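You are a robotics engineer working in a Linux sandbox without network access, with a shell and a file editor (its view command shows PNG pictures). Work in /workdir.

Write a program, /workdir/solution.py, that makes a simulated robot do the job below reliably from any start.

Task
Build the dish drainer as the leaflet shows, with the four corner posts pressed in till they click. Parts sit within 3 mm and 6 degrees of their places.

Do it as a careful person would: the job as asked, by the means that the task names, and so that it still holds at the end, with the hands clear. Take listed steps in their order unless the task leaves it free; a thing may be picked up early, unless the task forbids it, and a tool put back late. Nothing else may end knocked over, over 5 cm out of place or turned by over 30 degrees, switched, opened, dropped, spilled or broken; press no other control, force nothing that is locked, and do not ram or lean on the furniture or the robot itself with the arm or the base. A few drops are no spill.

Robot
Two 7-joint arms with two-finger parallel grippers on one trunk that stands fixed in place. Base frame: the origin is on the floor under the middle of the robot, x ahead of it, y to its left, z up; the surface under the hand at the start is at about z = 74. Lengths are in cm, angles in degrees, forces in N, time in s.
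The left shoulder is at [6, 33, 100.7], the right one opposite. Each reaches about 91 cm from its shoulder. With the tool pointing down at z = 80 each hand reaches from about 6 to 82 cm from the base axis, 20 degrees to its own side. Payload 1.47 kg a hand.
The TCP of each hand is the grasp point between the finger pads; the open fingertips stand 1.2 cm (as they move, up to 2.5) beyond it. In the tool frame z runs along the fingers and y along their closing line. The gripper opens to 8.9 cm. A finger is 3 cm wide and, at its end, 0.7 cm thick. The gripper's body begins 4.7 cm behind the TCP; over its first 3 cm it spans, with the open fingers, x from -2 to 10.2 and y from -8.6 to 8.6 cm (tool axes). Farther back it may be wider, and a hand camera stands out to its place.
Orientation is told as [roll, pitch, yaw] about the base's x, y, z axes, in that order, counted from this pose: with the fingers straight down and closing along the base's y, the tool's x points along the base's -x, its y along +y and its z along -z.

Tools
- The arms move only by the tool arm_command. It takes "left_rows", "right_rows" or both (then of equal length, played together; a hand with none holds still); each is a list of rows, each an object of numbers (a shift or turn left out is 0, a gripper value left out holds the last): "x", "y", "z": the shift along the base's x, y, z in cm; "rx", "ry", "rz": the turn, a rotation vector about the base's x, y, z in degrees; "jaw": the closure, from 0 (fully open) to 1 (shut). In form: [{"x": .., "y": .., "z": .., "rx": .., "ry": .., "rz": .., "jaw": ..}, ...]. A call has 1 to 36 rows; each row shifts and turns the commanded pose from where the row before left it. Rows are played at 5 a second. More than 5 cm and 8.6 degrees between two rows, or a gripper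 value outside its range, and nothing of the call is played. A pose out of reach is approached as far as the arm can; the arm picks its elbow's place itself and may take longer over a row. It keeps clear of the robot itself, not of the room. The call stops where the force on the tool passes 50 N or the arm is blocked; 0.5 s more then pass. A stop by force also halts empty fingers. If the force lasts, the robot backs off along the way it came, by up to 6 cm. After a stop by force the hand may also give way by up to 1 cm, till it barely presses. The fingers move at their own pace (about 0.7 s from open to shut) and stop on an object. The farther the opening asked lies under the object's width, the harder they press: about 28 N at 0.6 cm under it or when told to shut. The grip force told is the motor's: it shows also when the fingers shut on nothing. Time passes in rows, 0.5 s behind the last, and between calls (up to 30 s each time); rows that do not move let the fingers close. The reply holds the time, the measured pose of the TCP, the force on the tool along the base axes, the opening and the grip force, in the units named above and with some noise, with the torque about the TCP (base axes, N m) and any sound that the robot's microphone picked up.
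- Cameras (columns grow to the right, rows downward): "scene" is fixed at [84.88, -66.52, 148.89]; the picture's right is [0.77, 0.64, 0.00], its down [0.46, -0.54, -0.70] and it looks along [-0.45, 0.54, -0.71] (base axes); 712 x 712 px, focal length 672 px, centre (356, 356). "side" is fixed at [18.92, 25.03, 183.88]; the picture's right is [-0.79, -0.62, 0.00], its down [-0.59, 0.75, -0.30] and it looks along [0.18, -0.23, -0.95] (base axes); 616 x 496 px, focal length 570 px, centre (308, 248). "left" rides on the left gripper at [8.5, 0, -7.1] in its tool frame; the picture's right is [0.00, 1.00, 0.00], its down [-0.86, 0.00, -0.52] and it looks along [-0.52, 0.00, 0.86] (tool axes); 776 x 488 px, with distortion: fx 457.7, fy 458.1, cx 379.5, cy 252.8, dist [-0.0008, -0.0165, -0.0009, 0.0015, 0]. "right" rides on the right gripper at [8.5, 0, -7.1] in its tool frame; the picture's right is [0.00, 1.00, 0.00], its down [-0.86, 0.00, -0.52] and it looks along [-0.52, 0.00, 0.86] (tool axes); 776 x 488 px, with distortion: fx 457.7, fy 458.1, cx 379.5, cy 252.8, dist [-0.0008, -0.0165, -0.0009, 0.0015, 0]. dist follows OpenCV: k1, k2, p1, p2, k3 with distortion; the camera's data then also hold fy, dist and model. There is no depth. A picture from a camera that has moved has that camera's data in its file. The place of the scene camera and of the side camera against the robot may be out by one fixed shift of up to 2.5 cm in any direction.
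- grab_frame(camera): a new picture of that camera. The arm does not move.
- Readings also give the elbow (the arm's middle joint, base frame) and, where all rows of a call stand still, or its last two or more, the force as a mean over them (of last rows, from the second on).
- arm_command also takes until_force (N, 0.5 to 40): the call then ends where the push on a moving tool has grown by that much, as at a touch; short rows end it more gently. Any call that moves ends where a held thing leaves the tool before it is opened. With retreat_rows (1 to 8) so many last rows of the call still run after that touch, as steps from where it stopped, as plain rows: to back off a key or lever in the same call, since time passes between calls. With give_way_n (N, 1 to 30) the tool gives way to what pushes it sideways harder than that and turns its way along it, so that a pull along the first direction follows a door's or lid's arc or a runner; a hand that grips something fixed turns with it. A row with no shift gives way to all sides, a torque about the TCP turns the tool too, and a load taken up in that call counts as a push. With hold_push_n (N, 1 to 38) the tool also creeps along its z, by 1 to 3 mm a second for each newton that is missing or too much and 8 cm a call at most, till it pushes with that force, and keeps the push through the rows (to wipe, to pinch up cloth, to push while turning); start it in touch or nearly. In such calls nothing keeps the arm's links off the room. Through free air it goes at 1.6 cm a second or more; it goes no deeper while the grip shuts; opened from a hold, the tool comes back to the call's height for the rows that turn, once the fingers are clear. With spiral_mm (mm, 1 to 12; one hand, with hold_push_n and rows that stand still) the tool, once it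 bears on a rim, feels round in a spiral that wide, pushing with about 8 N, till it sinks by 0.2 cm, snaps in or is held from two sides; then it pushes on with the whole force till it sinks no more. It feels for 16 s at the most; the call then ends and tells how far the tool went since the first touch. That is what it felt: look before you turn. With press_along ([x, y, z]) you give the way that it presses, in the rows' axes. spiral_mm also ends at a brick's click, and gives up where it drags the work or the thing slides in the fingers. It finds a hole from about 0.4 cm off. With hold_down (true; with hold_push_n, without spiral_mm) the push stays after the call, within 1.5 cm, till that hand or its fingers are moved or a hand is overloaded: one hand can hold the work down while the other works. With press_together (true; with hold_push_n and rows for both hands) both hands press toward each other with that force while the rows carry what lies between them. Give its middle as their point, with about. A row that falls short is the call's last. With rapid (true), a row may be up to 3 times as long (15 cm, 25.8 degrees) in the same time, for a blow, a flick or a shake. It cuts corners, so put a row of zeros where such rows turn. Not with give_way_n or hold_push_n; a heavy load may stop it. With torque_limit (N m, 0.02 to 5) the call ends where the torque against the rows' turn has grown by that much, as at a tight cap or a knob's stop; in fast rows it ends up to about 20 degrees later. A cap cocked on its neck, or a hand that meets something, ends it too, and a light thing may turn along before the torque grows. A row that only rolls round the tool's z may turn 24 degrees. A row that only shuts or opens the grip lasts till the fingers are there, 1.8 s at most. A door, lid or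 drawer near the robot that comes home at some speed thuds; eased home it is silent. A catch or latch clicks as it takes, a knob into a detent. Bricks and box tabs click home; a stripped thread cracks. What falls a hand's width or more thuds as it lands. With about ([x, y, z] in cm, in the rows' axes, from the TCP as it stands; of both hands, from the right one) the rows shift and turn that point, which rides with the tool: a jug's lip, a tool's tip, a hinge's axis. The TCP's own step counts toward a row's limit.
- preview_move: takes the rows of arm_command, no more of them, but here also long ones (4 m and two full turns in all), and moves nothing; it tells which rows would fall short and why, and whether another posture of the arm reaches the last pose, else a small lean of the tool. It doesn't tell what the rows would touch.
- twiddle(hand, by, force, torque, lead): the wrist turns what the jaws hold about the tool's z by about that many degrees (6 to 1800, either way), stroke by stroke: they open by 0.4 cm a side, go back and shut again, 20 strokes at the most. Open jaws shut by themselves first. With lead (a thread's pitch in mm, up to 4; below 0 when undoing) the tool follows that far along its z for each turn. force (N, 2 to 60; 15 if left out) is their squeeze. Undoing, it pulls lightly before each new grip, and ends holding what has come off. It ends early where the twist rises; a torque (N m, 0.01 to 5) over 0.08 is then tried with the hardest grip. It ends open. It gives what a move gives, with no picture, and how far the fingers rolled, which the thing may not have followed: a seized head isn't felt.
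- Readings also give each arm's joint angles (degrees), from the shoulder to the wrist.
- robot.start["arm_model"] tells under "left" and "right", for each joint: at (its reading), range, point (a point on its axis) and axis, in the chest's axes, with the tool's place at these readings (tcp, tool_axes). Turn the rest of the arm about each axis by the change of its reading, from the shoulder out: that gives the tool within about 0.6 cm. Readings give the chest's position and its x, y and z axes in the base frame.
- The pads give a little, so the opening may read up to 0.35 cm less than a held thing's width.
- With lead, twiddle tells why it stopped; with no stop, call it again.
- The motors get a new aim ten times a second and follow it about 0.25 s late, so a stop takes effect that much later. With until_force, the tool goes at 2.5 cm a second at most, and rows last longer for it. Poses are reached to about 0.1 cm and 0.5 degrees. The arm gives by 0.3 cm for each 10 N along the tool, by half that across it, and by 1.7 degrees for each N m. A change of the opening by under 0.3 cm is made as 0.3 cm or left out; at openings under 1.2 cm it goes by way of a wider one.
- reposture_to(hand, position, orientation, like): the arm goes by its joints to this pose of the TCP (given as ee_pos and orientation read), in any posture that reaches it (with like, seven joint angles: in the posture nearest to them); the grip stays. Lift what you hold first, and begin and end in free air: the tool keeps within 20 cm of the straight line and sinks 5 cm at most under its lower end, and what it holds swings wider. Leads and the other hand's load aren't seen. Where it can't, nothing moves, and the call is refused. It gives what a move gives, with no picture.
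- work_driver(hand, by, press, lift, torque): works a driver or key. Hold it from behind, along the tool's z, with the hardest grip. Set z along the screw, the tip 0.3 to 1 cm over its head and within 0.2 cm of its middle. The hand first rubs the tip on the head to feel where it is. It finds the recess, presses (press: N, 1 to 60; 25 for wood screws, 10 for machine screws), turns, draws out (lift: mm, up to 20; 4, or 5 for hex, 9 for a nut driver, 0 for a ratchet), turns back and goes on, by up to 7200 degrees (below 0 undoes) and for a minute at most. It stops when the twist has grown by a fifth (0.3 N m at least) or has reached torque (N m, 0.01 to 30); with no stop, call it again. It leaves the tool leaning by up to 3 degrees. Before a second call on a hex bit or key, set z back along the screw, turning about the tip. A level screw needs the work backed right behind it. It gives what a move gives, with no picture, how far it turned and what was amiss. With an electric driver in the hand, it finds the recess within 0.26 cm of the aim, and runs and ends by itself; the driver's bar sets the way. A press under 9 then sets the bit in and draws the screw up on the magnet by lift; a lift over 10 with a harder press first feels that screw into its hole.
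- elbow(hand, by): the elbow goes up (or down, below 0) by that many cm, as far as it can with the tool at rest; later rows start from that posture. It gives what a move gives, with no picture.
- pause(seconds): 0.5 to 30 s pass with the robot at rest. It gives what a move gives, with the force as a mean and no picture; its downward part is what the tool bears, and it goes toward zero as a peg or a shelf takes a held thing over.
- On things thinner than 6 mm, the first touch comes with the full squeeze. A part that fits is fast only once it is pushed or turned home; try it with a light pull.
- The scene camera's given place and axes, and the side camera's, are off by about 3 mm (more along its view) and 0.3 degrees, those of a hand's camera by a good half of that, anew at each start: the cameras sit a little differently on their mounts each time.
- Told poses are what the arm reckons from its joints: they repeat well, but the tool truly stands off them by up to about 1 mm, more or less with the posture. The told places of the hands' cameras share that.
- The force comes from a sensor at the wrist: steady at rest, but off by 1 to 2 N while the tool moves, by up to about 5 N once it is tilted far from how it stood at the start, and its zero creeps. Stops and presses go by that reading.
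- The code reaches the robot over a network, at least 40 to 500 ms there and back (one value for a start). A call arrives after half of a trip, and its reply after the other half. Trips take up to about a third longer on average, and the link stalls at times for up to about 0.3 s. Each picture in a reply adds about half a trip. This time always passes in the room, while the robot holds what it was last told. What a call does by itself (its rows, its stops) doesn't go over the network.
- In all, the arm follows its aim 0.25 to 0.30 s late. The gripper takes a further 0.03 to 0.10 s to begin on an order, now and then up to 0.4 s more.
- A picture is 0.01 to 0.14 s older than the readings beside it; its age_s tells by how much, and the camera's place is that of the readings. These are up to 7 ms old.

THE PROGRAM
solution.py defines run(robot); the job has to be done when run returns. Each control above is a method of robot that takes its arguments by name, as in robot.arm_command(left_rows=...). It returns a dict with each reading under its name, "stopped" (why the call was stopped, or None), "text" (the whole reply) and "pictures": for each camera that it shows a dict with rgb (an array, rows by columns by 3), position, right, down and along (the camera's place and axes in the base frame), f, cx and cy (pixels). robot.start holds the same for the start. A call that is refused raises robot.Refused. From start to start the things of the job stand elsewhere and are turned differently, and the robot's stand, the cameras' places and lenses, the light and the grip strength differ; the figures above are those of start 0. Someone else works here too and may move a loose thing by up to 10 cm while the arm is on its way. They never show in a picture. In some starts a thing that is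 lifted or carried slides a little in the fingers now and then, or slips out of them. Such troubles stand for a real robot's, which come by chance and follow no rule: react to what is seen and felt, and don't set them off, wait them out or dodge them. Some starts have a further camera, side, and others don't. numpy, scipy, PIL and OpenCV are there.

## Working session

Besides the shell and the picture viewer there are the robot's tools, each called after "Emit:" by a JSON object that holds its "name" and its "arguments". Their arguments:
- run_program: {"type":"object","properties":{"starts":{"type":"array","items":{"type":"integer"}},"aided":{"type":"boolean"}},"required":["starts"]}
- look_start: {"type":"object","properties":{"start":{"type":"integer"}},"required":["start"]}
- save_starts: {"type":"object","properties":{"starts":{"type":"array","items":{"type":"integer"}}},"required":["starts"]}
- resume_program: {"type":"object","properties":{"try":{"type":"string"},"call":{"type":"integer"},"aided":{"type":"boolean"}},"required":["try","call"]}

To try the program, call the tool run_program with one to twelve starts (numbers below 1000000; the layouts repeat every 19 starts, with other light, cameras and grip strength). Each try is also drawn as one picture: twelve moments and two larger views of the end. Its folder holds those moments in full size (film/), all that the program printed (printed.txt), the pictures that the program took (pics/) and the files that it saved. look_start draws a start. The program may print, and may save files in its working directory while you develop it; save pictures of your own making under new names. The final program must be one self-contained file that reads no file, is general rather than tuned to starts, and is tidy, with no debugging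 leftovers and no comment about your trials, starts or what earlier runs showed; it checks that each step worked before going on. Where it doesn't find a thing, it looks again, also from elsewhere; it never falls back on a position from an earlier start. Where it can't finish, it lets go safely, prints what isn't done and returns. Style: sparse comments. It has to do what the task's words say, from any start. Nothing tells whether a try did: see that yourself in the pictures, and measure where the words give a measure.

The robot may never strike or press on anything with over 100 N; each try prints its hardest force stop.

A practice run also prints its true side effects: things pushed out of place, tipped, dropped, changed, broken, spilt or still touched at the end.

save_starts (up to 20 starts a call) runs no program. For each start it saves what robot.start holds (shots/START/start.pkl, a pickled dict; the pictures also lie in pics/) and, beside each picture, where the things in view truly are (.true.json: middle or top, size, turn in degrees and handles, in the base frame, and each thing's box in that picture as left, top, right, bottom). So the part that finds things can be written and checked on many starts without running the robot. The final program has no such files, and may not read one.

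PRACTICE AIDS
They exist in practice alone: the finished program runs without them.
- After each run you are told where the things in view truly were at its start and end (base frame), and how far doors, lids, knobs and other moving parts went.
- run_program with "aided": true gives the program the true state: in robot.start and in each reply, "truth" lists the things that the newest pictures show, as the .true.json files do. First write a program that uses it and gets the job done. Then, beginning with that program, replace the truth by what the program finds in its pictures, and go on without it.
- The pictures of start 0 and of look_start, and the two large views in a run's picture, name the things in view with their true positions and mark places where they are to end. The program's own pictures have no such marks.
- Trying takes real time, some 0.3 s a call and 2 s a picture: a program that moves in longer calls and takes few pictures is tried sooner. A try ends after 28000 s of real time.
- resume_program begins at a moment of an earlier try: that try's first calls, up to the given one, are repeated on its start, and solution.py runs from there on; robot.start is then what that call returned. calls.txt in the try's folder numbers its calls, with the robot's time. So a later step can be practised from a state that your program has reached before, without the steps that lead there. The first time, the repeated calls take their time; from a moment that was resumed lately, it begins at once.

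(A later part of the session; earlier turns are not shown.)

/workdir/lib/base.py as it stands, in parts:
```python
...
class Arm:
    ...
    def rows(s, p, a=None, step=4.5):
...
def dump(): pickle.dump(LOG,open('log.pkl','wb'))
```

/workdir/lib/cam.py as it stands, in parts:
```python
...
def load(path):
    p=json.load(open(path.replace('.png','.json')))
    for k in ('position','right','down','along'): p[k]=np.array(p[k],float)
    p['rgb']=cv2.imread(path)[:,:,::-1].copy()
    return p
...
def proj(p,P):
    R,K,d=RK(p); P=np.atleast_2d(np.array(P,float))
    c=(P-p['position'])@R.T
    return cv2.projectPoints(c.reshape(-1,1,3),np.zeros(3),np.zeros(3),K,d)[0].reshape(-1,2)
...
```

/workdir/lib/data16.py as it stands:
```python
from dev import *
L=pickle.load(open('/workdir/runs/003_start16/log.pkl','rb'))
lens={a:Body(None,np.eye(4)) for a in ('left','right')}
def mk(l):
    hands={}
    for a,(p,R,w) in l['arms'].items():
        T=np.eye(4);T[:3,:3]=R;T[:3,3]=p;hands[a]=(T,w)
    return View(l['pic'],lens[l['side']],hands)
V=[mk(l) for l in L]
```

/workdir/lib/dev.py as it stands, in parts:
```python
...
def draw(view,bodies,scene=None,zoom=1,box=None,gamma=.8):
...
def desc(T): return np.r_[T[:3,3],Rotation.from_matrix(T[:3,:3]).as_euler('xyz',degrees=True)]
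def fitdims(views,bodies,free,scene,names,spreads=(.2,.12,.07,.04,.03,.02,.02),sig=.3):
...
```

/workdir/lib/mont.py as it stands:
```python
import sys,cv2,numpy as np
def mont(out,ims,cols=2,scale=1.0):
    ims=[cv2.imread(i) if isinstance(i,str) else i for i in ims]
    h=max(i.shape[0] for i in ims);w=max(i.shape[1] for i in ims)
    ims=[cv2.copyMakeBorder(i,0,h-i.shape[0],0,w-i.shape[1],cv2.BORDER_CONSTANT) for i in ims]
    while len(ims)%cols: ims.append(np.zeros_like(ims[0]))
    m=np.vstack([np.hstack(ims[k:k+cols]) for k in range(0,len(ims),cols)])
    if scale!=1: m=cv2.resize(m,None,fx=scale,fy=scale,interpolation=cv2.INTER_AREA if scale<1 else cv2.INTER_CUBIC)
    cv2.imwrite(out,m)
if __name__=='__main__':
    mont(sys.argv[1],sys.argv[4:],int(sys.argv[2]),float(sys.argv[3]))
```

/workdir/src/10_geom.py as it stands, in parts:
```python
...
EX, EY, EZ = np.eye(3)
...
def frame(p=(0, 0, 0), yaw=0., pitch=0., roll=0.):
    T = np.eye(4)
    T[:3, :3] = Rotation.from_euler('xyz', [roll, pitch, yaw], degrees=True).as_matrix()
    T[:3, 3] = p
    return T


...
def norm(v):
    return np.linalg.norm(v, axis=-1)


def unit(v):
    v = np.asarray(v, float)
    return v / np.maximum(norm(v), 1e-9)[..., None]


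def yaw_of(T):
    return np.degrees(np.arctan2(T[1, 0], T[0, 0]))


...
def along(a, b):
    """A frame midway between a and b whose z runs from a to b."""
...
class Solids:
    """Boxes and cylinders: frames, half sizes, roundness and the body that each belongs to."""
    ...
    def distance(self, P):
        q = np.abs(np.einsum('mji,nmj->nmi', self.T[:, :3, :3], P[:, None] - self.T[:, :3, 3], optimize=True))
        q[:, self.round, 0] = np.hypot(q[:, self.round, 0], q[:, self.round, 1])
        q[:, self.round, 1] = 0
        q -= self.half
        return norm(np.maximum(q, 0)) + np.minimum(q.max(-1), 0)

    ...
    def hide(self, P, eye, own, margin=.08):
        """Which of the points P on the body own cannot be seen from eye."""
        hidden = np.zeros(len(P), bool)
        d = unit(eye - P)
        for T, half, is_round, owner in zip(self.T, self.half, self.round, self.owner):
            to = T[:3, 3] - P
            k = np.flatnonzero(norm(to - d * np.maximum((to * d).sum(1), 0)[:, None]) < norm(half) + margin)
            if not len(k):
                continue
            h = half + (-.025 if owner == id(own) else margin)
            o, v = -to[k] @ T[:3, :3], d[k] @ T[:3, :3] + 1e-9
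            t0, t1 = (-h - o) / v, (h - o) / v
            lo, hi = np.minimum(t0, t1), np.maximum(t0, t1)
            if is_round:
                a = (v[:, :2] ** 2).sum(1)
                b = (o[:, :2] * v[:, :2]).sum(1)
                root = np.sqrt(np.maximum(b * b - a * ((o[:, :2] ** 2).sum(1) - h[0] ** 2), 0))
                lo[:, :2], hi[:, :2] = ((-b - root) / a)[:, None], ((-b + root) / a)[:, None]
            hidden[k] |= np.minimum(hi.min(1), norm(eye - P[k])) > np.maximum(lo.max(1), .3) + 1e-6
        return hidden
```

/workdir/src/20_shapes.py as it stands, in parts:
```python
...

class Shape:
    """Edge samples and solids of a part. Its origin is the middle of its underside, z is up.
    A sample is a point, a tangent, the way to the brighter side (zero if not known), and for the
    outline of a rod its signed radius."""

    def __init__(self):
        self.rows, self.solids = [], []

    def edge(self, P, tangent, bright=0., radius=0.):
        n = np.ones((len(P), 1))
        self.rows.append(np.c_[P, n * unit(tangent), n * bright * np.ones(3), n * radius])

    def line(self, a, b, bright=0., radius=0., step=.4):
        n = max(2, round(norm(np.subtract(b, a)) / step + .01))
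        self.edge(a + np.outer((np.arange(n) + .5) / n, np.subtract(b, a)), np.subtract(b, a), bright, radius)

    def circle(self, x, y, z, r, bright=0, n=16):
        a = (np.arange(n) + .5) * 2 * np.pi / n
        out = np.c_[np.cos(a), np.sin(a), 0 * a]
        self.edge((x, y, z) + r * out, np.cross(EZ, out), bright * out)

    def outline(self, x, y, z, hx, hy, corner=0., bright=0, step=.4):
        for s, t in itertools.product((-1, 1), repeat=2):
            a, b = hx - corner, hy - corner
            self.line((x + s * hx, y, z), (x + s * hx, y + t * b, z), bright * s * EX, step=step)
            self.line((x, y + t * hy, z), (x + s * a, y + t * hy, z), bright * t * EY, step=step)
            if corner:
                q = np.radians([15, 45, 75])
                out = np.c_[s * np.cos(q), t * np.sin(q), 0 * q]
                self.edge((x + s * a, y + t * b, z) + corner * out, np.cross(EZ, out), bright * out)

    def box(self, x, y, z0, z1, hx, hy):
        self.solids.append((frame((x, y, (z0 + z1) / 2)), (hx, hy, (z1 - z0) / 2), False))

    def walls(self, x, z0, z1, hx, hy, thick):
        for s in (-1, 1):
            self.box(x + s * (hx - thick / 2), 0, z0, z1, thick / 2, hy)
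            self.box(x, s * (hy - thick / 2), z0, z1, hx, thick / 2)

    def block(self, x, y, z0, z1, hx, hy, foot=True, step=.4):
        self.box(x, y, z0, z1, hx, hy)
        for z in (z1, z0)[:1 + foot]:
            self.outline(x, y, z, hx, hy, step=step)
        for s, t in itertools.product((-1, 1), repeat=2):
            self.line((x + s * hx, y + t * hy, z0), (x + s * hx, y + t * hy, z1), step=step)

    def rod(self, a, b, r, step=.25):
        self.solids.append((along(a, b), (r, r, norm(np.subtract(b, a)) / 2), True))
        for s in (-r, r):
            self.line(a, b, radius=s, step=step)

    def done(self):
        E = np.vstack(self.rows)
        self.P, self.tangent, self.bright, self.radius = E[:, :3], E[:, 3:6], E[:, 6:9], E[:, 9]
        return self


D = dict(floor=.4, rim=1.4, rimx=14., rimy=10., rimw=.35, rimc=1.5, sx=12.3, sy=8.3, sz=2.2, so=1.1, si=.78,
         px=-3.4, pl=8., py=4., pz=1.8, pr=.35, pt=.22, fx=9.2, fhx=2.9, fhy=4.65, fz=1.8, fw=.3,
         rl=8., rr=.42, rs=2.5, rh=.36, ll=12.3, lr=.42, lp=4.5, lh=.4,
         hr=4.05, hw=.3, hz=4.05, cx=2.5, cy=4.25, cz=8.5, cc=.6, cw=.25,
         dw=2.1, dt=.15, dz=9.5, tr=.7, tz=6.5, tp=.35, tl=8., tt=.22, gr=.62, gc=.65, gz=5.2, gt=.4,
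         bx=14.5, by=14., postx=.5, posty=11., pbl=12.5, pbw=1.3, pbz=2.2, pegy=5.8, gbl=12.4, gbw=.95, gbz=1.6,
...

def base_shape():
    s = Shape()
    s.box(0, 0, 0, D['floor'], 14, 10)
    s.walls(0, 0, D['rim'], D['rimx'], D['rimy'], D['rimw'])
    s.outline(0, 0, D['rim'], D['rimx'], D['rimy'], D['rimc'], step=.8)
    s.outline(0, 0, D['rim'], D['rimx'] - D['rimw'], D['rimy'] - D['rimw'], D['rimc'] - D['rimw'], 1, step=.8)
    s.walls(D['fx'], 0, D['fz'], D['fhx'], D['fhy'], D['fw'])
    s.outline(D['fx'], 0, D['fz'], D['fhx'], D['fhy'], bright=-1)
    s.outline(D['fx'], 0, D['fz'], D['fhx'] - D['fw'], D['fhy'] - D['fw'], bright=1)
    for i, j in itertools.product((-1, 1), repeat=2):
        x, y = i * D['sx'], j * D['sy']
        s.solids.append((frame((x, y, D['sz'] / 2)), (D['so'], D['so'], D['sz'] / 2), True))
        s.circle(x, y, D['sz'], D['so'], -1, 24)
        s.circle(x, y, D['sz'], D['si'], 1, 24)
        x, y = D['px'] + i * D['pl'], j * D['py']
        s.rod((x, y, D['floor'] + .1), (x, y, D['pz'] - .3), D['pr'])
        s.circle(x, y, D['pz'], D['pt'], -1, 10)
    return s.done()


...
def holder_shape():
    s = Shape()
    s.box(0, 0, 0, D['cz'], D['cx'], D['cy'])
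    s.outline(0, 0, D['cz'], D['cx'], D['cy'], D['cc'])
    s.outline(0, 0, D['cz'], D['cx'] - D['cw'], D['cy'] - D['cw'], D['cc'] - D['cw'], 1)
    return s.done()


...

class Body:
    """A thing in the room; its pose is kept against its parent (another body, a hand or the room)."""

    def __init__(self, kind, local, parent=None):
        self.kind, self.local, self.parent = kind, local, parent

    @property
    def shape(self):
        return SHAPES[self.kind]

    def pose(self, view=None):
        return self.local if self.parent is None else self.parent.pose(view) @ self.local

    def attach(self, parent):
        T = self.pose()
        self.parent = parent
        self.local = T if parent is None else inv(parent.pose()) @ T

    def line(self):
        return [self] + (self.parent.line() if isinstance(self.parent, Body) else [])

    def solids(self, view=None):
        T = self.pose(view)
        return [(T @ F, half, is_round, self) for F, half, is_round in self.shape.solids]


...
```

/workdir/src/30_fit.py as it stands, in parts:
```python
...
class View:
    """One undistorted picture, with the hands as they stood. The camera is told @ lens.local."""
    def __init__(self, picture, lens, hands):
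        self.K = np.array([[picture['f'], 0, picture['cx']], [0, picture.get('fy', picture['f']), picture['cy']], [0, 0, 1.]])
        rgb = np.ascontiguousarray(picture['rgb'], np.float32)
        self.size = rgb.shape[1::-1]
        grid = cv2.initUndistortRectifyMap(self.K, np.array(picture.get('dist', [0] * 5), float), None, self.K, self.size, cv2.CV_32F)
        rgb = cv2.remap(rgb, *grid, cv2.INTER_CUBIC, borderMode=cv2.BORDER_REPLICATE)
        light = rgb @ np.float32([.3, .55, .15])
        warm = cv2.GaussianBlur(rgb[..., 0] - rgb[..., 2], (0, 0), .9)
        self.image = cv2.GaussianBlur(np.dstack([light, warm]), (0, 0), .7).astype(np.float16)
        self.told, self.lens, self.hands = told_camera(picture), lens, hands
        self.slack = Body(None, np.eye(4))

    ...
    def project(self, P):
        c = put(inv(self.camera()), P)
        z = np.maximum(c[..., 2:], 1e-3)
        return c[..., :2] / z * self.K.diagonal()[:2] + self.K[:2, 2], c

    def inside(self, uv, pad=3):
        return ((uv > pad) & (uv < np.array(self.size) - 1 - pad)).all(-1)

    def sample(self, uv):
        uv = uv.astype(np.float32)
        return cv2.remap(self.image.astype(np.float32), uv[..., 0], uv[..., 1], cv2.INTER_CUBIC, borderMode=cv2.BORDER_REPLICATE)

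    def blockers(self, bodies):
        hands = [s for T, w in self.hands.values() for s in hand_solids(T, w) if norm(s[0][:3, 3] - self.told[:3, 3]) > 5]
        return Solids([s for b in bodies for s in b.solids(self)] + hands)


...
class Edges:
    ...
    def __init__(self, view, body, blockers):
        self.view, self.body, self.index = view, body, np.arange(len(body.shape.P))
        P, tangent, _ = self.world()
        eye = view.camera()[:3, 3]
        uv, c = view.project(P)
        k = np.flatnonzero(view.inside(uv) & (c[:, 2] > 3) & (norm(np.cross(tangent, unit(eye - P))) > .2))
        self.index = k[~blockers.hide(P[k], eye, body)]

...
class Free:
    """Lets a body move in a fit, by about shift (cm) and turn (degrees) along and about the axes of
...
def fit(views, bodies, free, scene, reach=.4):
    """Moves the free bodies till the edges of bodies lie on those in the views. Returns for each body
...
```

View /workdir/v/a.png

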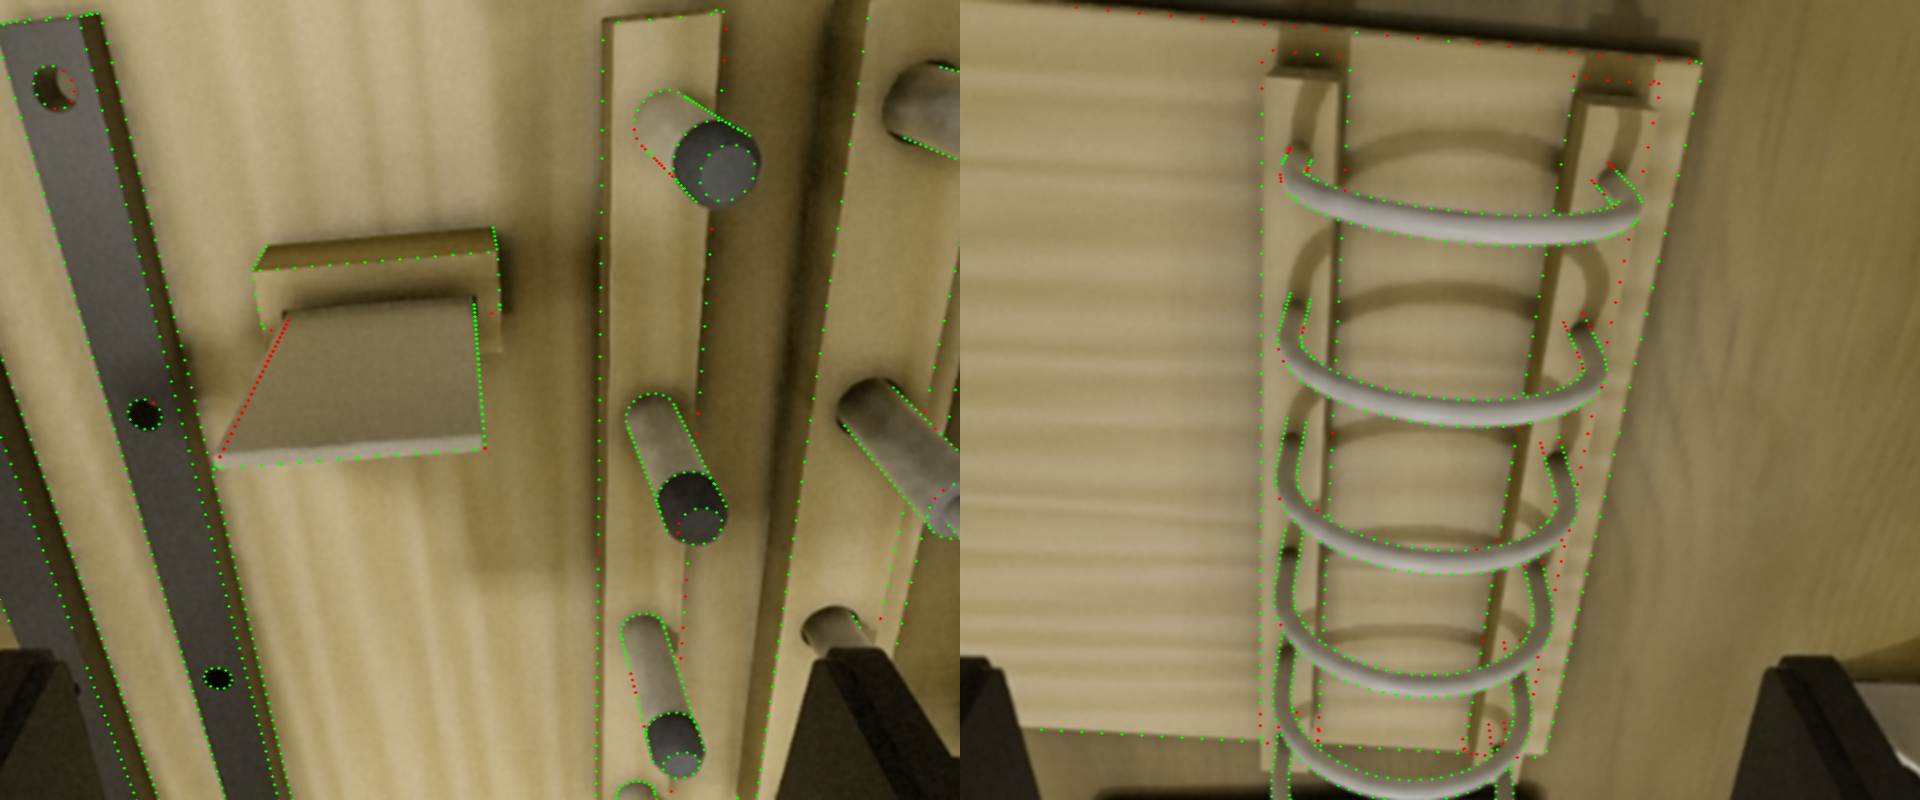

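```bash
cd /workdir; cat > t2.py <<'E'
import sys; sys.path.insert(0,'lib')
import pickle,cv2,numpy as np
from mont import mont
from cam import *
L=pickle.load(open('runs/003_start16/log.pkl','rb'))
def crop(p,P,r,z,g=.6):
    u,v=proj(p,P)[0].astype(int); im=p['rgb'][max(0,v-r):v+r,max(0,u-r):u+r,::-1]
    return cv2.resize((255*(im/255.)**g).astype(np.uint8),None,fx=z,fy=z,interpolation=cv2.INTER_CUBIC)
def tool(i,a,q): p,R,w=L[i]['arms'][a]; return p+R@np.array(q)
h=load('runs/002_start0/pics/048_right.png'); h2=load('runs/002_start0/pics/039_right.png');h3=load('runs/002_start0/pics/046_right.png')
ims=[crop(L[45]['pic'],tool(45,'right',(0,0,7)),30,6),crop(L[50]['pic'],tool(50,'right',(0,0,6)),30,6),crop(L[60]['pic'],tool(60,'left',(4,0,9.3)),30,6),crop(L[60]['pic'],tool(60,'left',(-4,0,9.3)),30,6),crop(L[46]['pic'],tool(46,'right',(0,0,0)),30,6,.45),
 crop(h,(54.4,-36,82.5),90,2,.45),crop(h2,(54.4,-36,82.5),60,3,.45),crop(h3,(54.4,-36,83.5),60,3,.45),crop(L[22]['pic'],(41.2,-58.1,82),90,2,.45),crop(L[45]['pic'],(36.1,-41.3,80),60,3)]
mont('v/a.png',ims,5)
E
python3 t2.py
```

```text
(no output)
```

View /workdir/v/a.png

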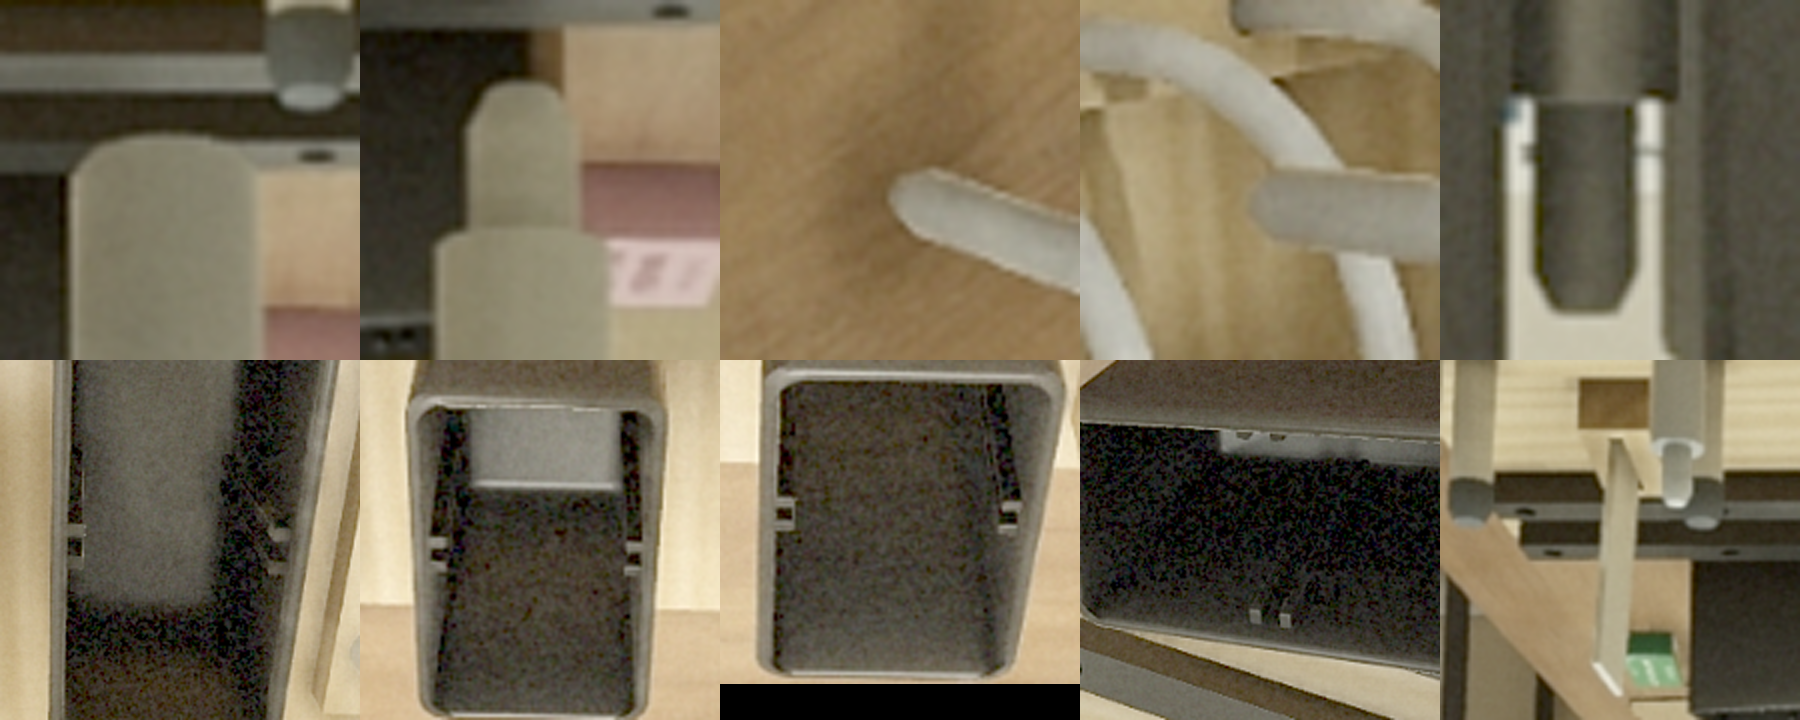

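```bash
cd /workdir; python3 - <<'E'
import re
s=open('src/30_fit.py').read()
s=s.replace(".astype(np.float16)","").replace("self.image.astype(np.float32)","self.image")
open('src/30_fit.py','w').write(s)
s=open('src/10_geom.py').read()
a=s.index("        hidden = np.zeros(len(P), bool)")
s=s[:a]+'''        hidden = np.zeros(len(P), bool)
        to, span = self.T[:, :3, 3] - eye, norm(P - eye)
        d = (P - eye) / span[:, None]
        n, m = np.nonzero((to ** 2).sum(1) - (d @ to.T) ** 2 < (norm(self.half) + 2 * margin) ** 2)
        h = self.half[m] + np.where(self.owner[m] == id(own), -.025, margin)[:, None]
        o = np.einsum('kji,kj->ki', self.T[m, :3, :3], P[n] - self.T[m, :3, 3])
        v = np.einsum('kji,kj->ki', self.T[m, :3, :3], -d[n]) + 1e-9
        t0, t1 = (-h - o) / v, (h - o) / v
        lo, hi = np.minimum(t0, t1), np.maximum(t0, t1)
        k = self.round[m]
        a, b = (v[k, :2] ** 2).sum(1), (o[k, :2] * v[k, :2]).sum(1)
        root = np.sqrt(np.maximum(b * b - a * ((o[k, :2] ** 2).sum(1) - h[k, 0] ** 2), 0))
        lo[k, :2], hi[k, :2] = ((-b - root) / a)[:, None], ((-b + root) / a)[:, None]
        hidden[n[np.minimum(hi.min(1), span[n]) > np.maximum(lo.max(1), .3) + 1e-6]] = True
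        return hidden
'''
open('src/10_geom.py','w').write(s)
s=open('src/20_shapes.py').read()
a=s.index("D = dict(");b=s.index("def base_shape")
s=s[:a]+'''D = dict(floor=.45, rim=1.98, rimx=14., rimy=10., rimw=.28, rimc=1.24, sx=12.2, sy=8.2, sz=2.45, so=1.1, si=.715,
         px=-3.2, pl=7.9, py=4., pz=2.12, pr=.4, pt=.24, fx=9.4, fhx=2.86, fhy=4.61, fz=1.89, fw=.3,
         rl=7.9, rr=.4, rs=2.5, rh=.315, ll=12.2, lr=.425, lp=4.5, lh=.425,
         hr=4., hw=.3, hz=4.1, cx=2.5, cy=4.25, cz=8.5, cc=.7, cw=.25, cr=.1, cb=.15, ribx=2.1, riby=.27, ribz=8.1, ribw=.1,
         dw=2.2, dt=.125, dz=9.65, tr=.7, tz=6.63, tp=.4, tl=8.13, tt=.24, gr=.63, gc=.65, gz=5.24, gt=.45,
         bx=14.48, by=14., postx=0., posty=10.8, pbl=12.5, pbw=1.4, pbz=3., pegy=5.5, gbl=12.4, gbw=.95, gbz=2.6,
         dvx=-7., dvy=-1., dbl=1.2, dbw=2.8, dbz=3.2, lx=14.48, ly=13., kx=8., ky=0., kl=12., kw=.95, kz=3.1, kg=4.)


'''+s[b:]
s=s.replace("""    s.box(0, 0, 0, D['cz'], D['cx'], D['cy'])
    s.outline(0, 0, D['cz'], D['cx'], D['cy'], D['cc'])
""","""    s.walls(0, 0, D['cz'] - .05, D['cx'] - .03, D['cy'] - .03, .19)
    s.box(0, 0, 0, .3, D['cx'] - .1, D['cy'] - .1)
    for z, r in ((D['cz'] - D['cr'], D['cr']), (D['cb'], D['cb'])):
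        a, b = D['cx'] - D['cc'], D['cy'] - D['cc']
        for i in (-1, 1):
            s.line((i * (D['cx'] - r), i * b, z), (i * (D['cx'] - r), -i * b, z), radius=r)
            s.line((-i * a, i * (D['cy'] - r), z), (i * a, i * (D['cy'] - r), z), radius=r)
    for i, j in itertools.product((-1, 1), repeat=2):
        s.rod((i * a, j * b, .3), (i * a, j * b, 8.2), D['cc'], .4, False)
        for k in (-1, 1):
            y = j * D['riby'] + k * D['ribw']
            s.line((i * (D['ribx'] - .12), y, D['ribz']), (i * (D['ribx'] + .1), y, D['ribz']), -k * EY, step=.08)
""")
s=s.replace("""    def rod(self, a, b, r, step=.25):
        self.solids.append((along(a, b), (r, r, norm(np.subtract(b, a)) / 2), True))
""","""    def rod(self, a, b, r, step=.25, solid=True):
        if solid:
            self.solids.append((along(a, b), (r, r, norm(np.subtract(b, a)) / 2), True))
""")
open('src/20_shapes.py','w').write(s)
E
cat > t1.py <<'E'
import sys; sys.path.insert(0,'lib')
from data16 import *
import time
D0,loc,ll=pickle.load(open('v/fit.pkl','rb'))
for k in ll: lens[k].local=ll[k]
base=Body('base',loc[0]);tray=Body('tray',loc[1]); rack=Body('rack',loc[2])
rails=[Body('rail',frame((0,y,1)),tray) for y in (-7.4,-12.2)]
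pegs=[Body('peg',frame((x,5.5,1.4)),tray) for x in (-10.5,-3.5,3.5,10.5)]
posts=[Body('post',frame((x,10.8,1.2)),tray) for x in (-10.5,-3.5,3.5,10.5)]
div=Body('divider',frame((-7.05,-1,1.3),90,0,-2.5),tray)
hoops=[Body('hoop',frame((8,(i-2.5)*4.1,1.2),90),rack) for i in range(6)]
holder=Body('holder',loc[4])
allb=[base,tray,rack,div,holder]+rails+pegs+posts+hoops
vs=[V[i] for i in (0,12,13,14,15,16,17,18,19,20,21,22,24,26,27,28,29,31,32,45,47,57)]
def F():
    return [Free(b,(.3,.3,.001),(.01,.01,1)) for b in (base,tray,rack,holder)]+[Free(l,.2,.2) for l in lens.values()]+[Free(v.slack,.03,0) for v in vs]+\
   [Free(b,(.2,.2,.001),(0,0,.5)) for b in rails]+[Free(b,(.02,.02,.001),(.2,.2,0)) for b in pegs+posts]+[Free(div,(.1,.1,.001),(3,1,1))]+[Free(b,(.03,.03,.001),(.1,1,.3)) for b in hoops]
names='cx cy cz cw cr cb riby ribz ribw dw dt dz pegy gbl gbw gbz dvx dvy dbl dbw dbz kx ky kl kw kz kg'.split()
fitdims(vs,allb,F(),allb,names,(.1,.1,.07,.07,.05,.04,.03,.02,.02))
print([desc(l.local) for l in lens.values()])
for b in allb[:5]: print(b.kind,desc(b.local))
pickle.dump((D,[b.local for b in allb],{k:l.local for k,l in lens.items()}),open('v/fit2.pkl','wb'))
mont('v/a.png',[draw(V[13],allb,zoom=2,box=(230,80,570,400)),draw(V[26],allb,zoom=2,box=(280,0,560,320)),draw(V[20],allb,zoom=2,box=(300,50,600,370),gamma=.5)],3)
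E
time python3 t1.py
```

```text
cx=2.507(0.005), cy=4.248(0.004), cz=8.587(0.007), cw=0.279(0.005), cr=0.098(0.002), cb=0.225(0.008), riby=0.318(0.006), ribz=8.057(0.016), ribw=0.121(0.006), dw=2.120(0.003), dt=0.146(0.002), dz=9.693(0.007), pegy=5.508(0.004), gbl=12.498(0.011), gbw=1.103(0.003), gbz=2.588(0.006), dvx=-7.004(0.006), dvy=-1.007(0.006), dbl=1.190(0.005), dbw=2.796(0.005), dbz=3.184(0.010), kx=8.003(0.006), ky=0.027(0.009), kl=11.991(0.007), kw=0.907(0.003), kz=3.435(0.009), kg=3.997(0.003)
[array([ 0.186,  0.105, -0.056, -0.004,  0.033,  0.023]), array([-0.032,  0.108, -0.297, -0.272,  0.057,  0.103])]
base [ 44.731  -9.229  74.     -0.031   0.006 -88.924]
tray [ 43.479 -40.265  74.002  -0.067   0.032   0.008]
rack [40.79  22.083 73.997  0.     0.026 -4.584]
divider [-7.001 -0.997  1.302 -2.852 -0.063 90.105]
holder [ 41.197 -58.202  74.      0.002  -0.001 101.852]
real	0m39.058s
user	0m40.939s
sys	0m3.129s
```

View /workdir/v/a.png

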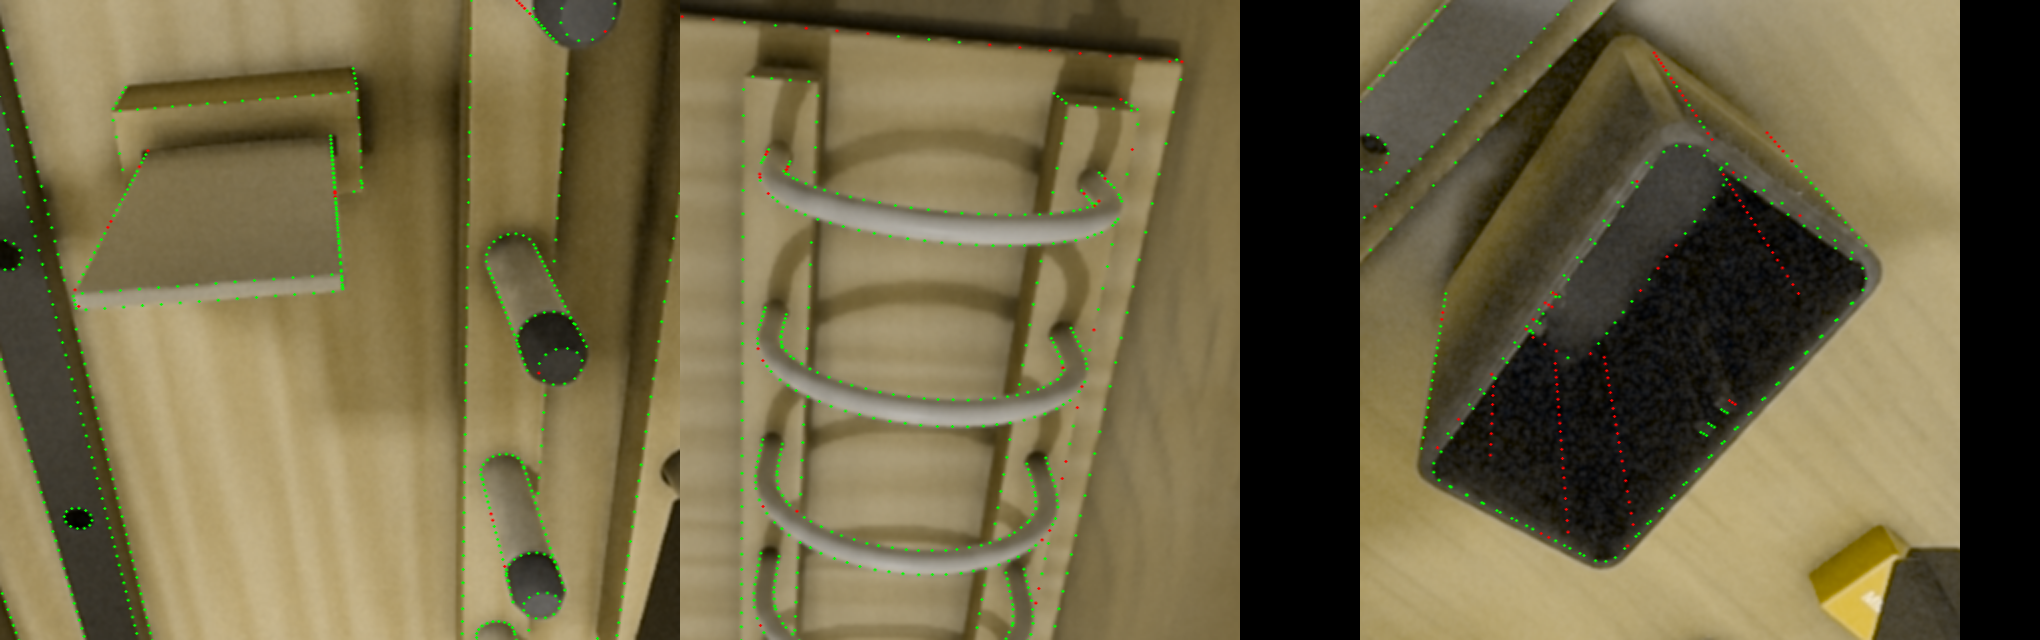

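```bash
cd /workdir; cp src/20_shapes.py v/shapes_param.py; python3 - <<'E'
s=open('src/20_shapes.py').read()
a=s.index("class Shape:");b=s.index("class Body:")
s=s[:a]+'''class Shape:
    """Edge samples and solids of a part; its origin is the middle of its underside and z is up.
    A sample is a point and a tangent. It may tell the way to its brighter side; on a rounded
    outline it has a signed radius and may tell which way that outline faces."""

    def __init__(self):
        self.rows, self.solids = [], []

    def edge(self, P, tangent, bright=0., radius=0., facing=0.):
        n = np.ones((len(P), 3))
        self.rows.append(np.c_[P, n * unit(tangent), n * bright, n * facing, n[:, 0] * radius])

    def line(self, a, b, step=.4, **marks):
        n = max(2, round(norm(np.subtract(b, a)) / step))
        self.edge(a + np.outer((np.arange(n) + .5) / n, np.subtract(b, a)), np.subtract(b, a), **marks)

    def circle(self, x, y, z, r, bright=0, n=16):
        a = (np.arange(n) + .5) * 2 * np.pi / n
        out = np.c_[np.cos(a), np.sin(a), 0 * a]
        self.edge((x, y, z) + r * out, np.cross(EZ, out), bright * out)

    def outline(self, x, y, z, hx, hy, corner=0., bright=0, step=.4):
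        a, b, q = hx - corner, hy - corner, np.radians([15, 45, 75])
        for s, t in SIGNS:
            self.line((x + s * hx, y, z), (x + s * hx, y + t * b, z), step, bright=bright * s * EX)
            self.line((x, y + t * hy, z), (x + s * a, y + t * hy, z), step, bright=bright * t * EY)
            if corner:
                out = np.c_[s * np.cos(q), t * np.sin(q), 0 * q]
                self.edge((x + s * a, y + t * b, z) + corner * out, np.cross(EZ, out), bright * out)

    def box(self, x, y, z0, z1, hx, hy, is_round=False):
        self.solids.append((frame((x, y, (z0 + z1) / 2)), (hx, hy, (z1 - z0) / 2), is_round))

    def walls(self, x, z0, z1, hx, hy, thick):
        for s in (-1, 1):
            self.box(x + s * (hx - thick / 2), 0, z0, z1, thick / 2, hy)
            self.box(x, s * (hy - thick / 2), z0, z1, hx, thick / 2)

    def block(self, x, y, z0, z1, hx, hy, foot=True, step=.4):
        self.box(x, y, z0, z1, hx, hy)
        for z in (z1, z0)[:1 + foot]:
            self.outline(x, y, z, hx, hy, step=step)
        for s, t in SIGNS:
            self.line((x + s * hx, y + t * hy, z0), (x + s * hx, y + t * hy, z1), step)

    def bevel(self, a, b, r, facing, step=.4):
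        for s in (-r, r):
            self.line(a, b, step, radius=s, facing=unit(facing))

    def rod(self, a, b, r, step=.25):
        self.solids.append((along(a, b), (r, r, norm(np.subtract(b, a)) / 2), True))
        self.bevel(a, b, r, (0, 0, 0), step)

    def done(self):
        E = np.vstack(self.rows)
        self.P, self.tangent, self.bright, self.facing, self.radius = E[:, :3], E[:, 3:6], E[:, 6:9], E[:, 9:12], E[:, 12]
        self.skin = np.vstack([put(F, box_skin(np.multiply(half, (.85, .85, 1) if is_round else 1), .7))
                               for F, half, is_round in self.solids])
        self.middle = (self.skin.min(0) + self.skin.max(0)) / 2
        return self


def box_skin(half, step):
    """Points spread over the surface of a box."""
    P = np.stack(np.meshgrid(*(np.linspace(-h, h, int(np.ceil(2 * h / step)) + 1) for h in half)), -1).reshape(-1, 3)
    return P[(np.abs(P) > np.subtract(half, 1e-6)).any(1)]


SIGNS = list(itertools.product((-1, 1), repeat=2))
FLOOR, SOCKET_TOP, PIN_TOP, FRAME_TOP = .45, 2.45, 2.12, 1.89
SOCKET_X, SOCKET_Y, RUNNER_X, RUNNER_Y, FRAME_X = 12.2, 8.2, -3.2, 4., 9.4
HOOP_HOLES, PEG_HOLES, SHOULDER = (np.arange(6) - 2.5) * 2.5, (-4.5, 4.5), 6.6


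def base_shape():
    s = Shape()
    s.box(0, 0, 0, FLOOR, 14, 10)
    s.walls(0, 0, 1.98, 14, 10, .28)
    s.outline(0, 0, 1.98, 14, 10, 1.24, step=.8)
    s.outline(0, 0, 1.98, 13.72, 9.72, .96, 1, .8)
    s.walls(FRAME_X, 0, FRAME_TOP, 2.86, 4.61, .3)
    s.outline(FRAME_X, 0, FRAME_TOP, 2.86, 4.61, bright=-1)
    s.outline(FRAME_X, 0, FRAME_TOP, 2.56, 4.31, bright=1)
    for i, j in SIGNS:
        x, y = i * SOCKET_X, j * SOCKET_Y
        s.box(x, y, 0, SOCKET_TOP, 1.1, 1.1, True)
        s.circle(x, y, SOCKET_TOP, 1.1, -1, 32)
        s.circle(x, y, SOCKET_TOP, .715, 1, 32)
        x, y = RUNNER_X + i * 7.9, j * RUNNER_Y
        s.rod((x, y, FLOOR + .1), (x, y, PIN_TOP - .35), .4)
        s.circle(x, y, PIN_TOP, .24, -1, 10)
    return s.done()


def bar_shape(hx, hy, height, holes):
    s = Shape()
    s.block(0, 0, 0, height, hx, hy)
    for (x, r), z in itertools.product(holes, (0, height)):
        s.circle(x, 0, z, r, 1, 14)
    return s.done()


def hoop_shape():
    s = Shape()
    a = np.radians(np.arange(0, 181, 15))
    path = np.vstack([(0, 4, .3), np.c_[0 * a, 4.01 * np.cos(a), 4.05 + 4.01 * np.sin(a)], (0, -4, .3)])
    for p, q in zip(path, path[1:]):
        s.rod(p, q, .3, .35)
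    for y in (-4, 4):
        s.circle(0, y, 0, .16, n=12)
    return s.done()


def holder_shape():
    s = Shape()
    a, b = 1.8, 3.55
    s.box(0, 0, 0, 7.9, 2.47, b)
    s.box(0, 0, 0, 7.9, a, 4.22)
    s.outline(0, 0, 8.5, 2.24, 3.99, .44, 1)
    for i in (-1, 1):
        s.box(i * 2.37, 0, 7.9, 8.48, .1, b)
        s.box(0, i * 4.12, 7.9, 8.48, a, .1)
        for z, r, up in ((8.42, .1, 1), (.2, .2, -1)):
            s.bevel((i * (2.5 - r), -b, z), (i * (2.5 - r), b, z), r, (i, 0, up))
            s.bevel((-a, i * (4.25 - r), z), (a, i * (4.25 - r), z), r, (0, i, up))
    for i, j in SIGNS:
        s.box(i * a, j * b, 0, 7.9, .68, .68, True)
        s.bevel((i * a, j * b, .3), (i * a, j * b, 8.2), .7, (i, j, 0))
        for k in (-1, 1):
            s.line((i * 1.98, j * .32 + k * .11, 8.02), (i * 2.2, j * .32 + k * .11, 8.02), .08, bright=-k * EY)
    return s.done()


def divider_shape():
    s = Shape()
    s.block(0, 0, 0, 9.7, 2.125, .15, step=.3)
    return s.done()


def post_shape():
    s = Shape()
    s.rod((0, 0, .2), (0, 0, SHOULDER), .7)
    s.rod((0, 0, SHOULDER), (0, 0, 7.75), .4)
    s.circle(0, 0, .2, .7, n=24)
    s.circle(0, 0, SHOULDER, .7, n=24)
    s.circle(0, 0, 8.1, .24, n=10)
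    return s.done()


def peg_shape():
    s = Shape()
    s.rod((0, 0, .35), (0, 0, 1.2), .4)
    s.rod((0, 0, 1.2), (0, 0, 5.22), .63)
    s.rod((0, 0, 5.22), (0, 0, 6.2), .65)
    for z, r, n in ((0, .24, 12), (1.2, .63, 20), (5.22, .65, 20), (6.4, .45, 14)):
        s.circle(0, 0, z, r, n=n)
    return s.done()


def board_shape(hx, hy, bars):
    s = Shape()
    s.block(0, 0, 0, 1, hx, hy, False, .8)
    for x, y, top, bx, by in bars:
        s.block(x, y, 1, top, bx, by, False, .6)
    return s.done()


SHAPES = dict(
    base=base_shape(), hoop=hoop_shape(), holder=holder_shape(), divider=divider_shape(), post=post_shape(), peg=peg_shape(),
    runner=bar_shape(8.8, 1., 1.6, [(-7.9, .4), (7.9, .4)] + [(x, .315) for x in HOOP_HOLES]),
    rail=bar_shape(13.5, .9, 1.4, [(x, .425) for x in (-SOCKET_X, SOCKET_X) + PEG_HOLES]),
    tray=board_shape(14.48, 14, [(0, 10.8, 3., 12.5, 1.4), (0, 5.5, 2.6, 12.5, 1.1), (-7, -1, 3.2, 1.2, 2.8)]),
    rack=board_shape(14.48, 13, [(4, 0, 3.42, .9, 12), (12, 0, 3.42, .9, 12)]))


'''+s[b:]
open('src/20_shapes.py','w').write(s)
s=open('src/30_fit.py').read()
s=s.replace("""        k = np.flatnonzero(view.inside(uv) & (c[:, 2] > 3) & (norm(np.cross(tangent, unit(eye - P))) > .2))
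""","""        s, T = body.shape, body.pose(view)
        faces = (unit(put(inv(T), P) - s.P) * s.facing).sum(1) >= .68 * norm(s.facing)
        k = np.flatnonzero(faces & view.inside(uv) & (c[:, 2] > 3) & (norm(np.cross(tangent, unit(eye - P))) > .2))
""")
open('src/30_fit.py','w').write(s)
E
cat > src/40_find.py <<'E'


# ---------------------------------------------------------------- searching the table

CELL = .2


class TopView:
    """Pictures laid flat at chosen heights: how edges run there and how much it looks like wood.
    What the hands or the known bodies cover is left out."""

    def __init__(self, views, centre, half, known):
        self.views, self.known, self.levels = views, known, {}
        self.corner = np.subtract(centre[:2], half)
        self.shape = np.ceil(2 * np.ones(2) * half / CELL).astype(int)

    def clear(self, view, z):
        mask = np.ones(view.size[::-1], np.uint8)
        for T, half, _, _ in view.blockers(self.known).items:
            P = put(T, np.array(list(itertools.product(*zip(np.negative(half) - .1, np.add(half, .1))))))
            uv, c = view.project(P)
            if P[:, 2].max() > z and c[:, 2].min() > 1:
                cv2.fillConvexPoly(mask, cv2.convexHull(uv.round().astype(np.int32)), 0)
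        return mask

    def level(self, z):
        if z not in self.levels:
            P = np.dstack([np.moveaxis(np.indices(self.shape), 0, -1) * CELL + self.corner, np.full(self.shape, z)])
            total = np.zeros((*self.shape, 5), np.float32)
            for view in self.views:
                uv, c = view.project(P)
                uv = uv.clip(-9, 9999).astype(np.float32)
                seen = cv2.remap(self.clear(view, z), uv[..., 0], uv[..., 1], cv2.INTER_NEAREST) * (c[..., 2] > 3)
                flat = cv2.remap(cv2.GaussianBlur(view.image, (0, 0), .8), uv[..., 0], uv[..., 1], cv2.INTER_LINEAR)
                light = np.maximum(flat[..., 0], 0) + 25
                flat = np.dstack([np.log(light), flat[..., 1] / light])
                gx, gy = np.gradient(flat, axis=(0, 1))
                xx, xy, yy = (gx * gx).sum(-1), (gx * gy).sum(-1), (gy * gy).sum(-1)
                runs = cv2.GaussianBlur(np.dstack([xx - yy, 2 * xy]) / (xx + yy + .06 ** 2)[..., None], (0, 0), .8)
                total += np.dstack([runs, flat, np.ones(self.shape)]) * cv2.erode(seen, np.ones((3, 3)))[..., None]
            self.levels[z] = total[..., :4] / (total[..., 4:] + 1e-3), np.minimum(total[..., 4], 1)
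        return self.levels[z]

    def score(self, plan, yaw, tone):
        """How well a plan, turned by yaw, fits with its middle on each cell."""
        P, across, inner, outer, top = plan
        R = frame(yaw=yaw)
        n = int(norm(np.vstack([P, outer])[:, :2]).max() / CELL) + 2

        def total(field, points, values):
            stamp = np.zeros((2 * n + 1, 2 * n + 1), np.float32)
            np.add.at(stamp, tuple((put(R, points)[:, :2] / CELL + n).round().astype(int).T), values)
            return cv2.filter2D(field, -1, stamp, borderType=cv2.BORDER_CONSTANT)

        heights, turn, score = np.round(P[:, 2]), 2 * (across + np.radians(yaw)), 0
        for z in np.unique(heights):
            k = heights == z
            field = self.level(round(P[k, 2].mean(), 1))[0]
            score += total(field[..., 0], P[k], np.cos(turn[k])) + total(field[..., 1], P[k], np.sin(turn[k]))
        score /= len(P)
        if tone:
            field, seen = self.level(top)
            value = (np.sign(tone) * .4 * field[..., 2] - field[..., 3]) * seen
            a, b = total(seen, inner, 1), total(seen, outer, 1)
            contrast = total(value, inner, 1) / (a + 1) - total(value, outer, 1) / (b + 1)
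            score += abs(tone) * contrast.clip(-1, .45) * a / len(inner) * (b > .2 * len(outer))
        return score


def plan_of(kind, rest):
    """What shows from above of a part resting at the pose rest: level edges, inside and surroundings."""
    body = Body(kind, rest)
    s, solids = body.shape, Solids(body.solids())
    P, tangent = put(rest, s.P), s.tangent @ rest[:3, :3].T
    across = unit(np.cross(tangent, EZ))
    P = P + across * s.radius[:, None]
    sky = rest[:3, 3] + 1e4 * EZ
    k = (abs(tangent[:, 2]) < .3) & ~solids.hide(P, sky, body) & (P[:, 2] > P[:, 2].max() - 2.6)
    k &= ~Solids([(T, np.add(h, (.06, .06, 0)), r, o) for T, h, r, o in solids.items]).hide(P + .3 * EZ, sky, body)
    top = round(float(np.median(P[k, 2])), 1)
    lo, hi = P.min(0) - 1.2, P.max(0) + 1.2
    grid = np.stack(np.meshgrid(np.arange(lo[0], hi[0], CELL), np.arange(lo[1], hi[1], CELL), [top - .1]), -1).reshape(-1, 3)
    gap = solids.distance(grid).min(1)
    return P[k], np.arctan2(across[k, 1], across[k, 0]), grid[gap < 0], grid[(gap > .35) & (gap < 1.1)], top


def propose(top, kind, rests, yaws, tone=0., count=4):
    """The best places for a part, as (score, pose). A rest is its pose when lying at x = y = 0."""
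    found = []
    for rest in rests:
        plan = plan_of(kind, rest)
        scores = np.array([top.score(plan, yaw, tone) for yaw in yaws])
        best, pick = scores.max(0), scores.argmax(0)
        for _ in range(count):
            i, j = np.unravel_index(best.argmax(), best.shape)
            found.append((best[i, j], frame((*(top.corner + (i * CELL, j * CELL)), 0), yaws[pick[i, j]]) @ rest))
            best[max(0, i - 12):i + 13, max(0, j - 12):j + 13] = -9
    return sorted(found, key=lambda f: -f[0])
E
cat > lib/shots.py <<'E'
from dev import *
import json
def shot(i):
    s=pickle.load(open(f'/workdir/shots/{i}/start.pkl','rb'))
    hands={a:(frame(s[a+'_ee_pos'],*s[a+'_orientation'][::-1])@np.diag([-1,1,-1,1.]),s[a+'_grip_width']) for a in ('left','right')}
    V={c:View(p,Body(None,np.eye(4)),hands) for c,p in s['pictures'].items()}
    return s,V,json.load(open(f'/workdir/shots/{i}/pics/000_scene.true.json'))['things']
E
cat > t1.py <<'E'
import sys; sys.path.insert(0,'lib')
from shots import *
import time
for i in range(19):
    s,V,T=shot(i); t=time.time()
    vs=[V['left'],V['right']]
    top=TopView(vs,(56,0),(34,36),[])
    c=propose(top,'base',[frame((0,0,74))],np.arange(-110,-69,2.),count=2)
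    b=Body('base',c[0][1]); r=fit(vs,[b],[Free(b,(.5,.5,.05),(.05,.05,2))]+[Free(v.lens,.2,.2) for v in vs],[b],.5)
    print(i,np.round([x[0] for x in c],2),b.local[:2,3]-T[0]['centre'][:2],round(yaw_of(b.local)-T[0]['yaw'],1),np.round(r[b],2),round(time.time()-t,1))
E
python3 t1.py
```

```text
0 [0.57 0.22] [0.079 0.027] 0.3 [   0.9 1440. ] 2.1
1 [0.53 0.21] [ 0.044 -0.043] -0.4 [  0.89 989.  ] 2.2
2 [0.5 0.2] [-0.17 -0.07] 0.5 [  0.9 923. ] 2.3
3 [0.6  0.21] [ 0.093 -0.036] 0.5 [   0.88 1228.  ] 2.1
4 [0.5  0.24] [-0.228  0.09 ] 0.5 [   0.84 1272.  ] 2.1
5 [0.48 0.2 ] [-0.171  0.149] 0.3 [  0.88 560.  ] 1.7
6 [0.63 0.23] [0.119 0.111] -0.1 [   0.89 1117.  ] 1.9
7 [0.46 0.21] [0.14  0.003] 0.4 [   0.9 1389. ] 2.2
8 [0.45 0.22] [-0.115 -0.154] -0.0 [  0.73 719.  ] 2.2
9 [0.55 0.22] [-0.112  0.095] 0.0 [   0.82 1238.  ] 2.1
10 [0.51 0.24] [-0.143  0.09 ] -0.1 [   0.78 1096.  ] 2.2
11 [0.52 0.21] [-0.078 -0.041] 0.1 [   0.87 1233.  ] 2.1
12 [0.48 0.21] [-0.053 -0.219] 0.1 [   0.81 1154.  ] 2.1
13 [0.49 0.21] [-0.136  0.169] 0.3 [   0.8 1398. ] 2.1
14 [0.53 0.23] [0.113 0.178] -0.1 [  0.92 803.  ] 2.0
15 [0.55 0.22] [-0.269 -0.132] -0.4 [   0.81 1150.  ] 1.9
16 [0.53 0.23] [-0.13  -0.107] 0.0 [  0.91 842.  ] 1.9
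17 [0.56 0.21] [-0.429  0.044] 0.3 [   0.86 1199.  ] 1.6
18 [0.5 0.2] [-0.055 -0.019] -0.3 [   0.87 1164.  ] 1.5
```

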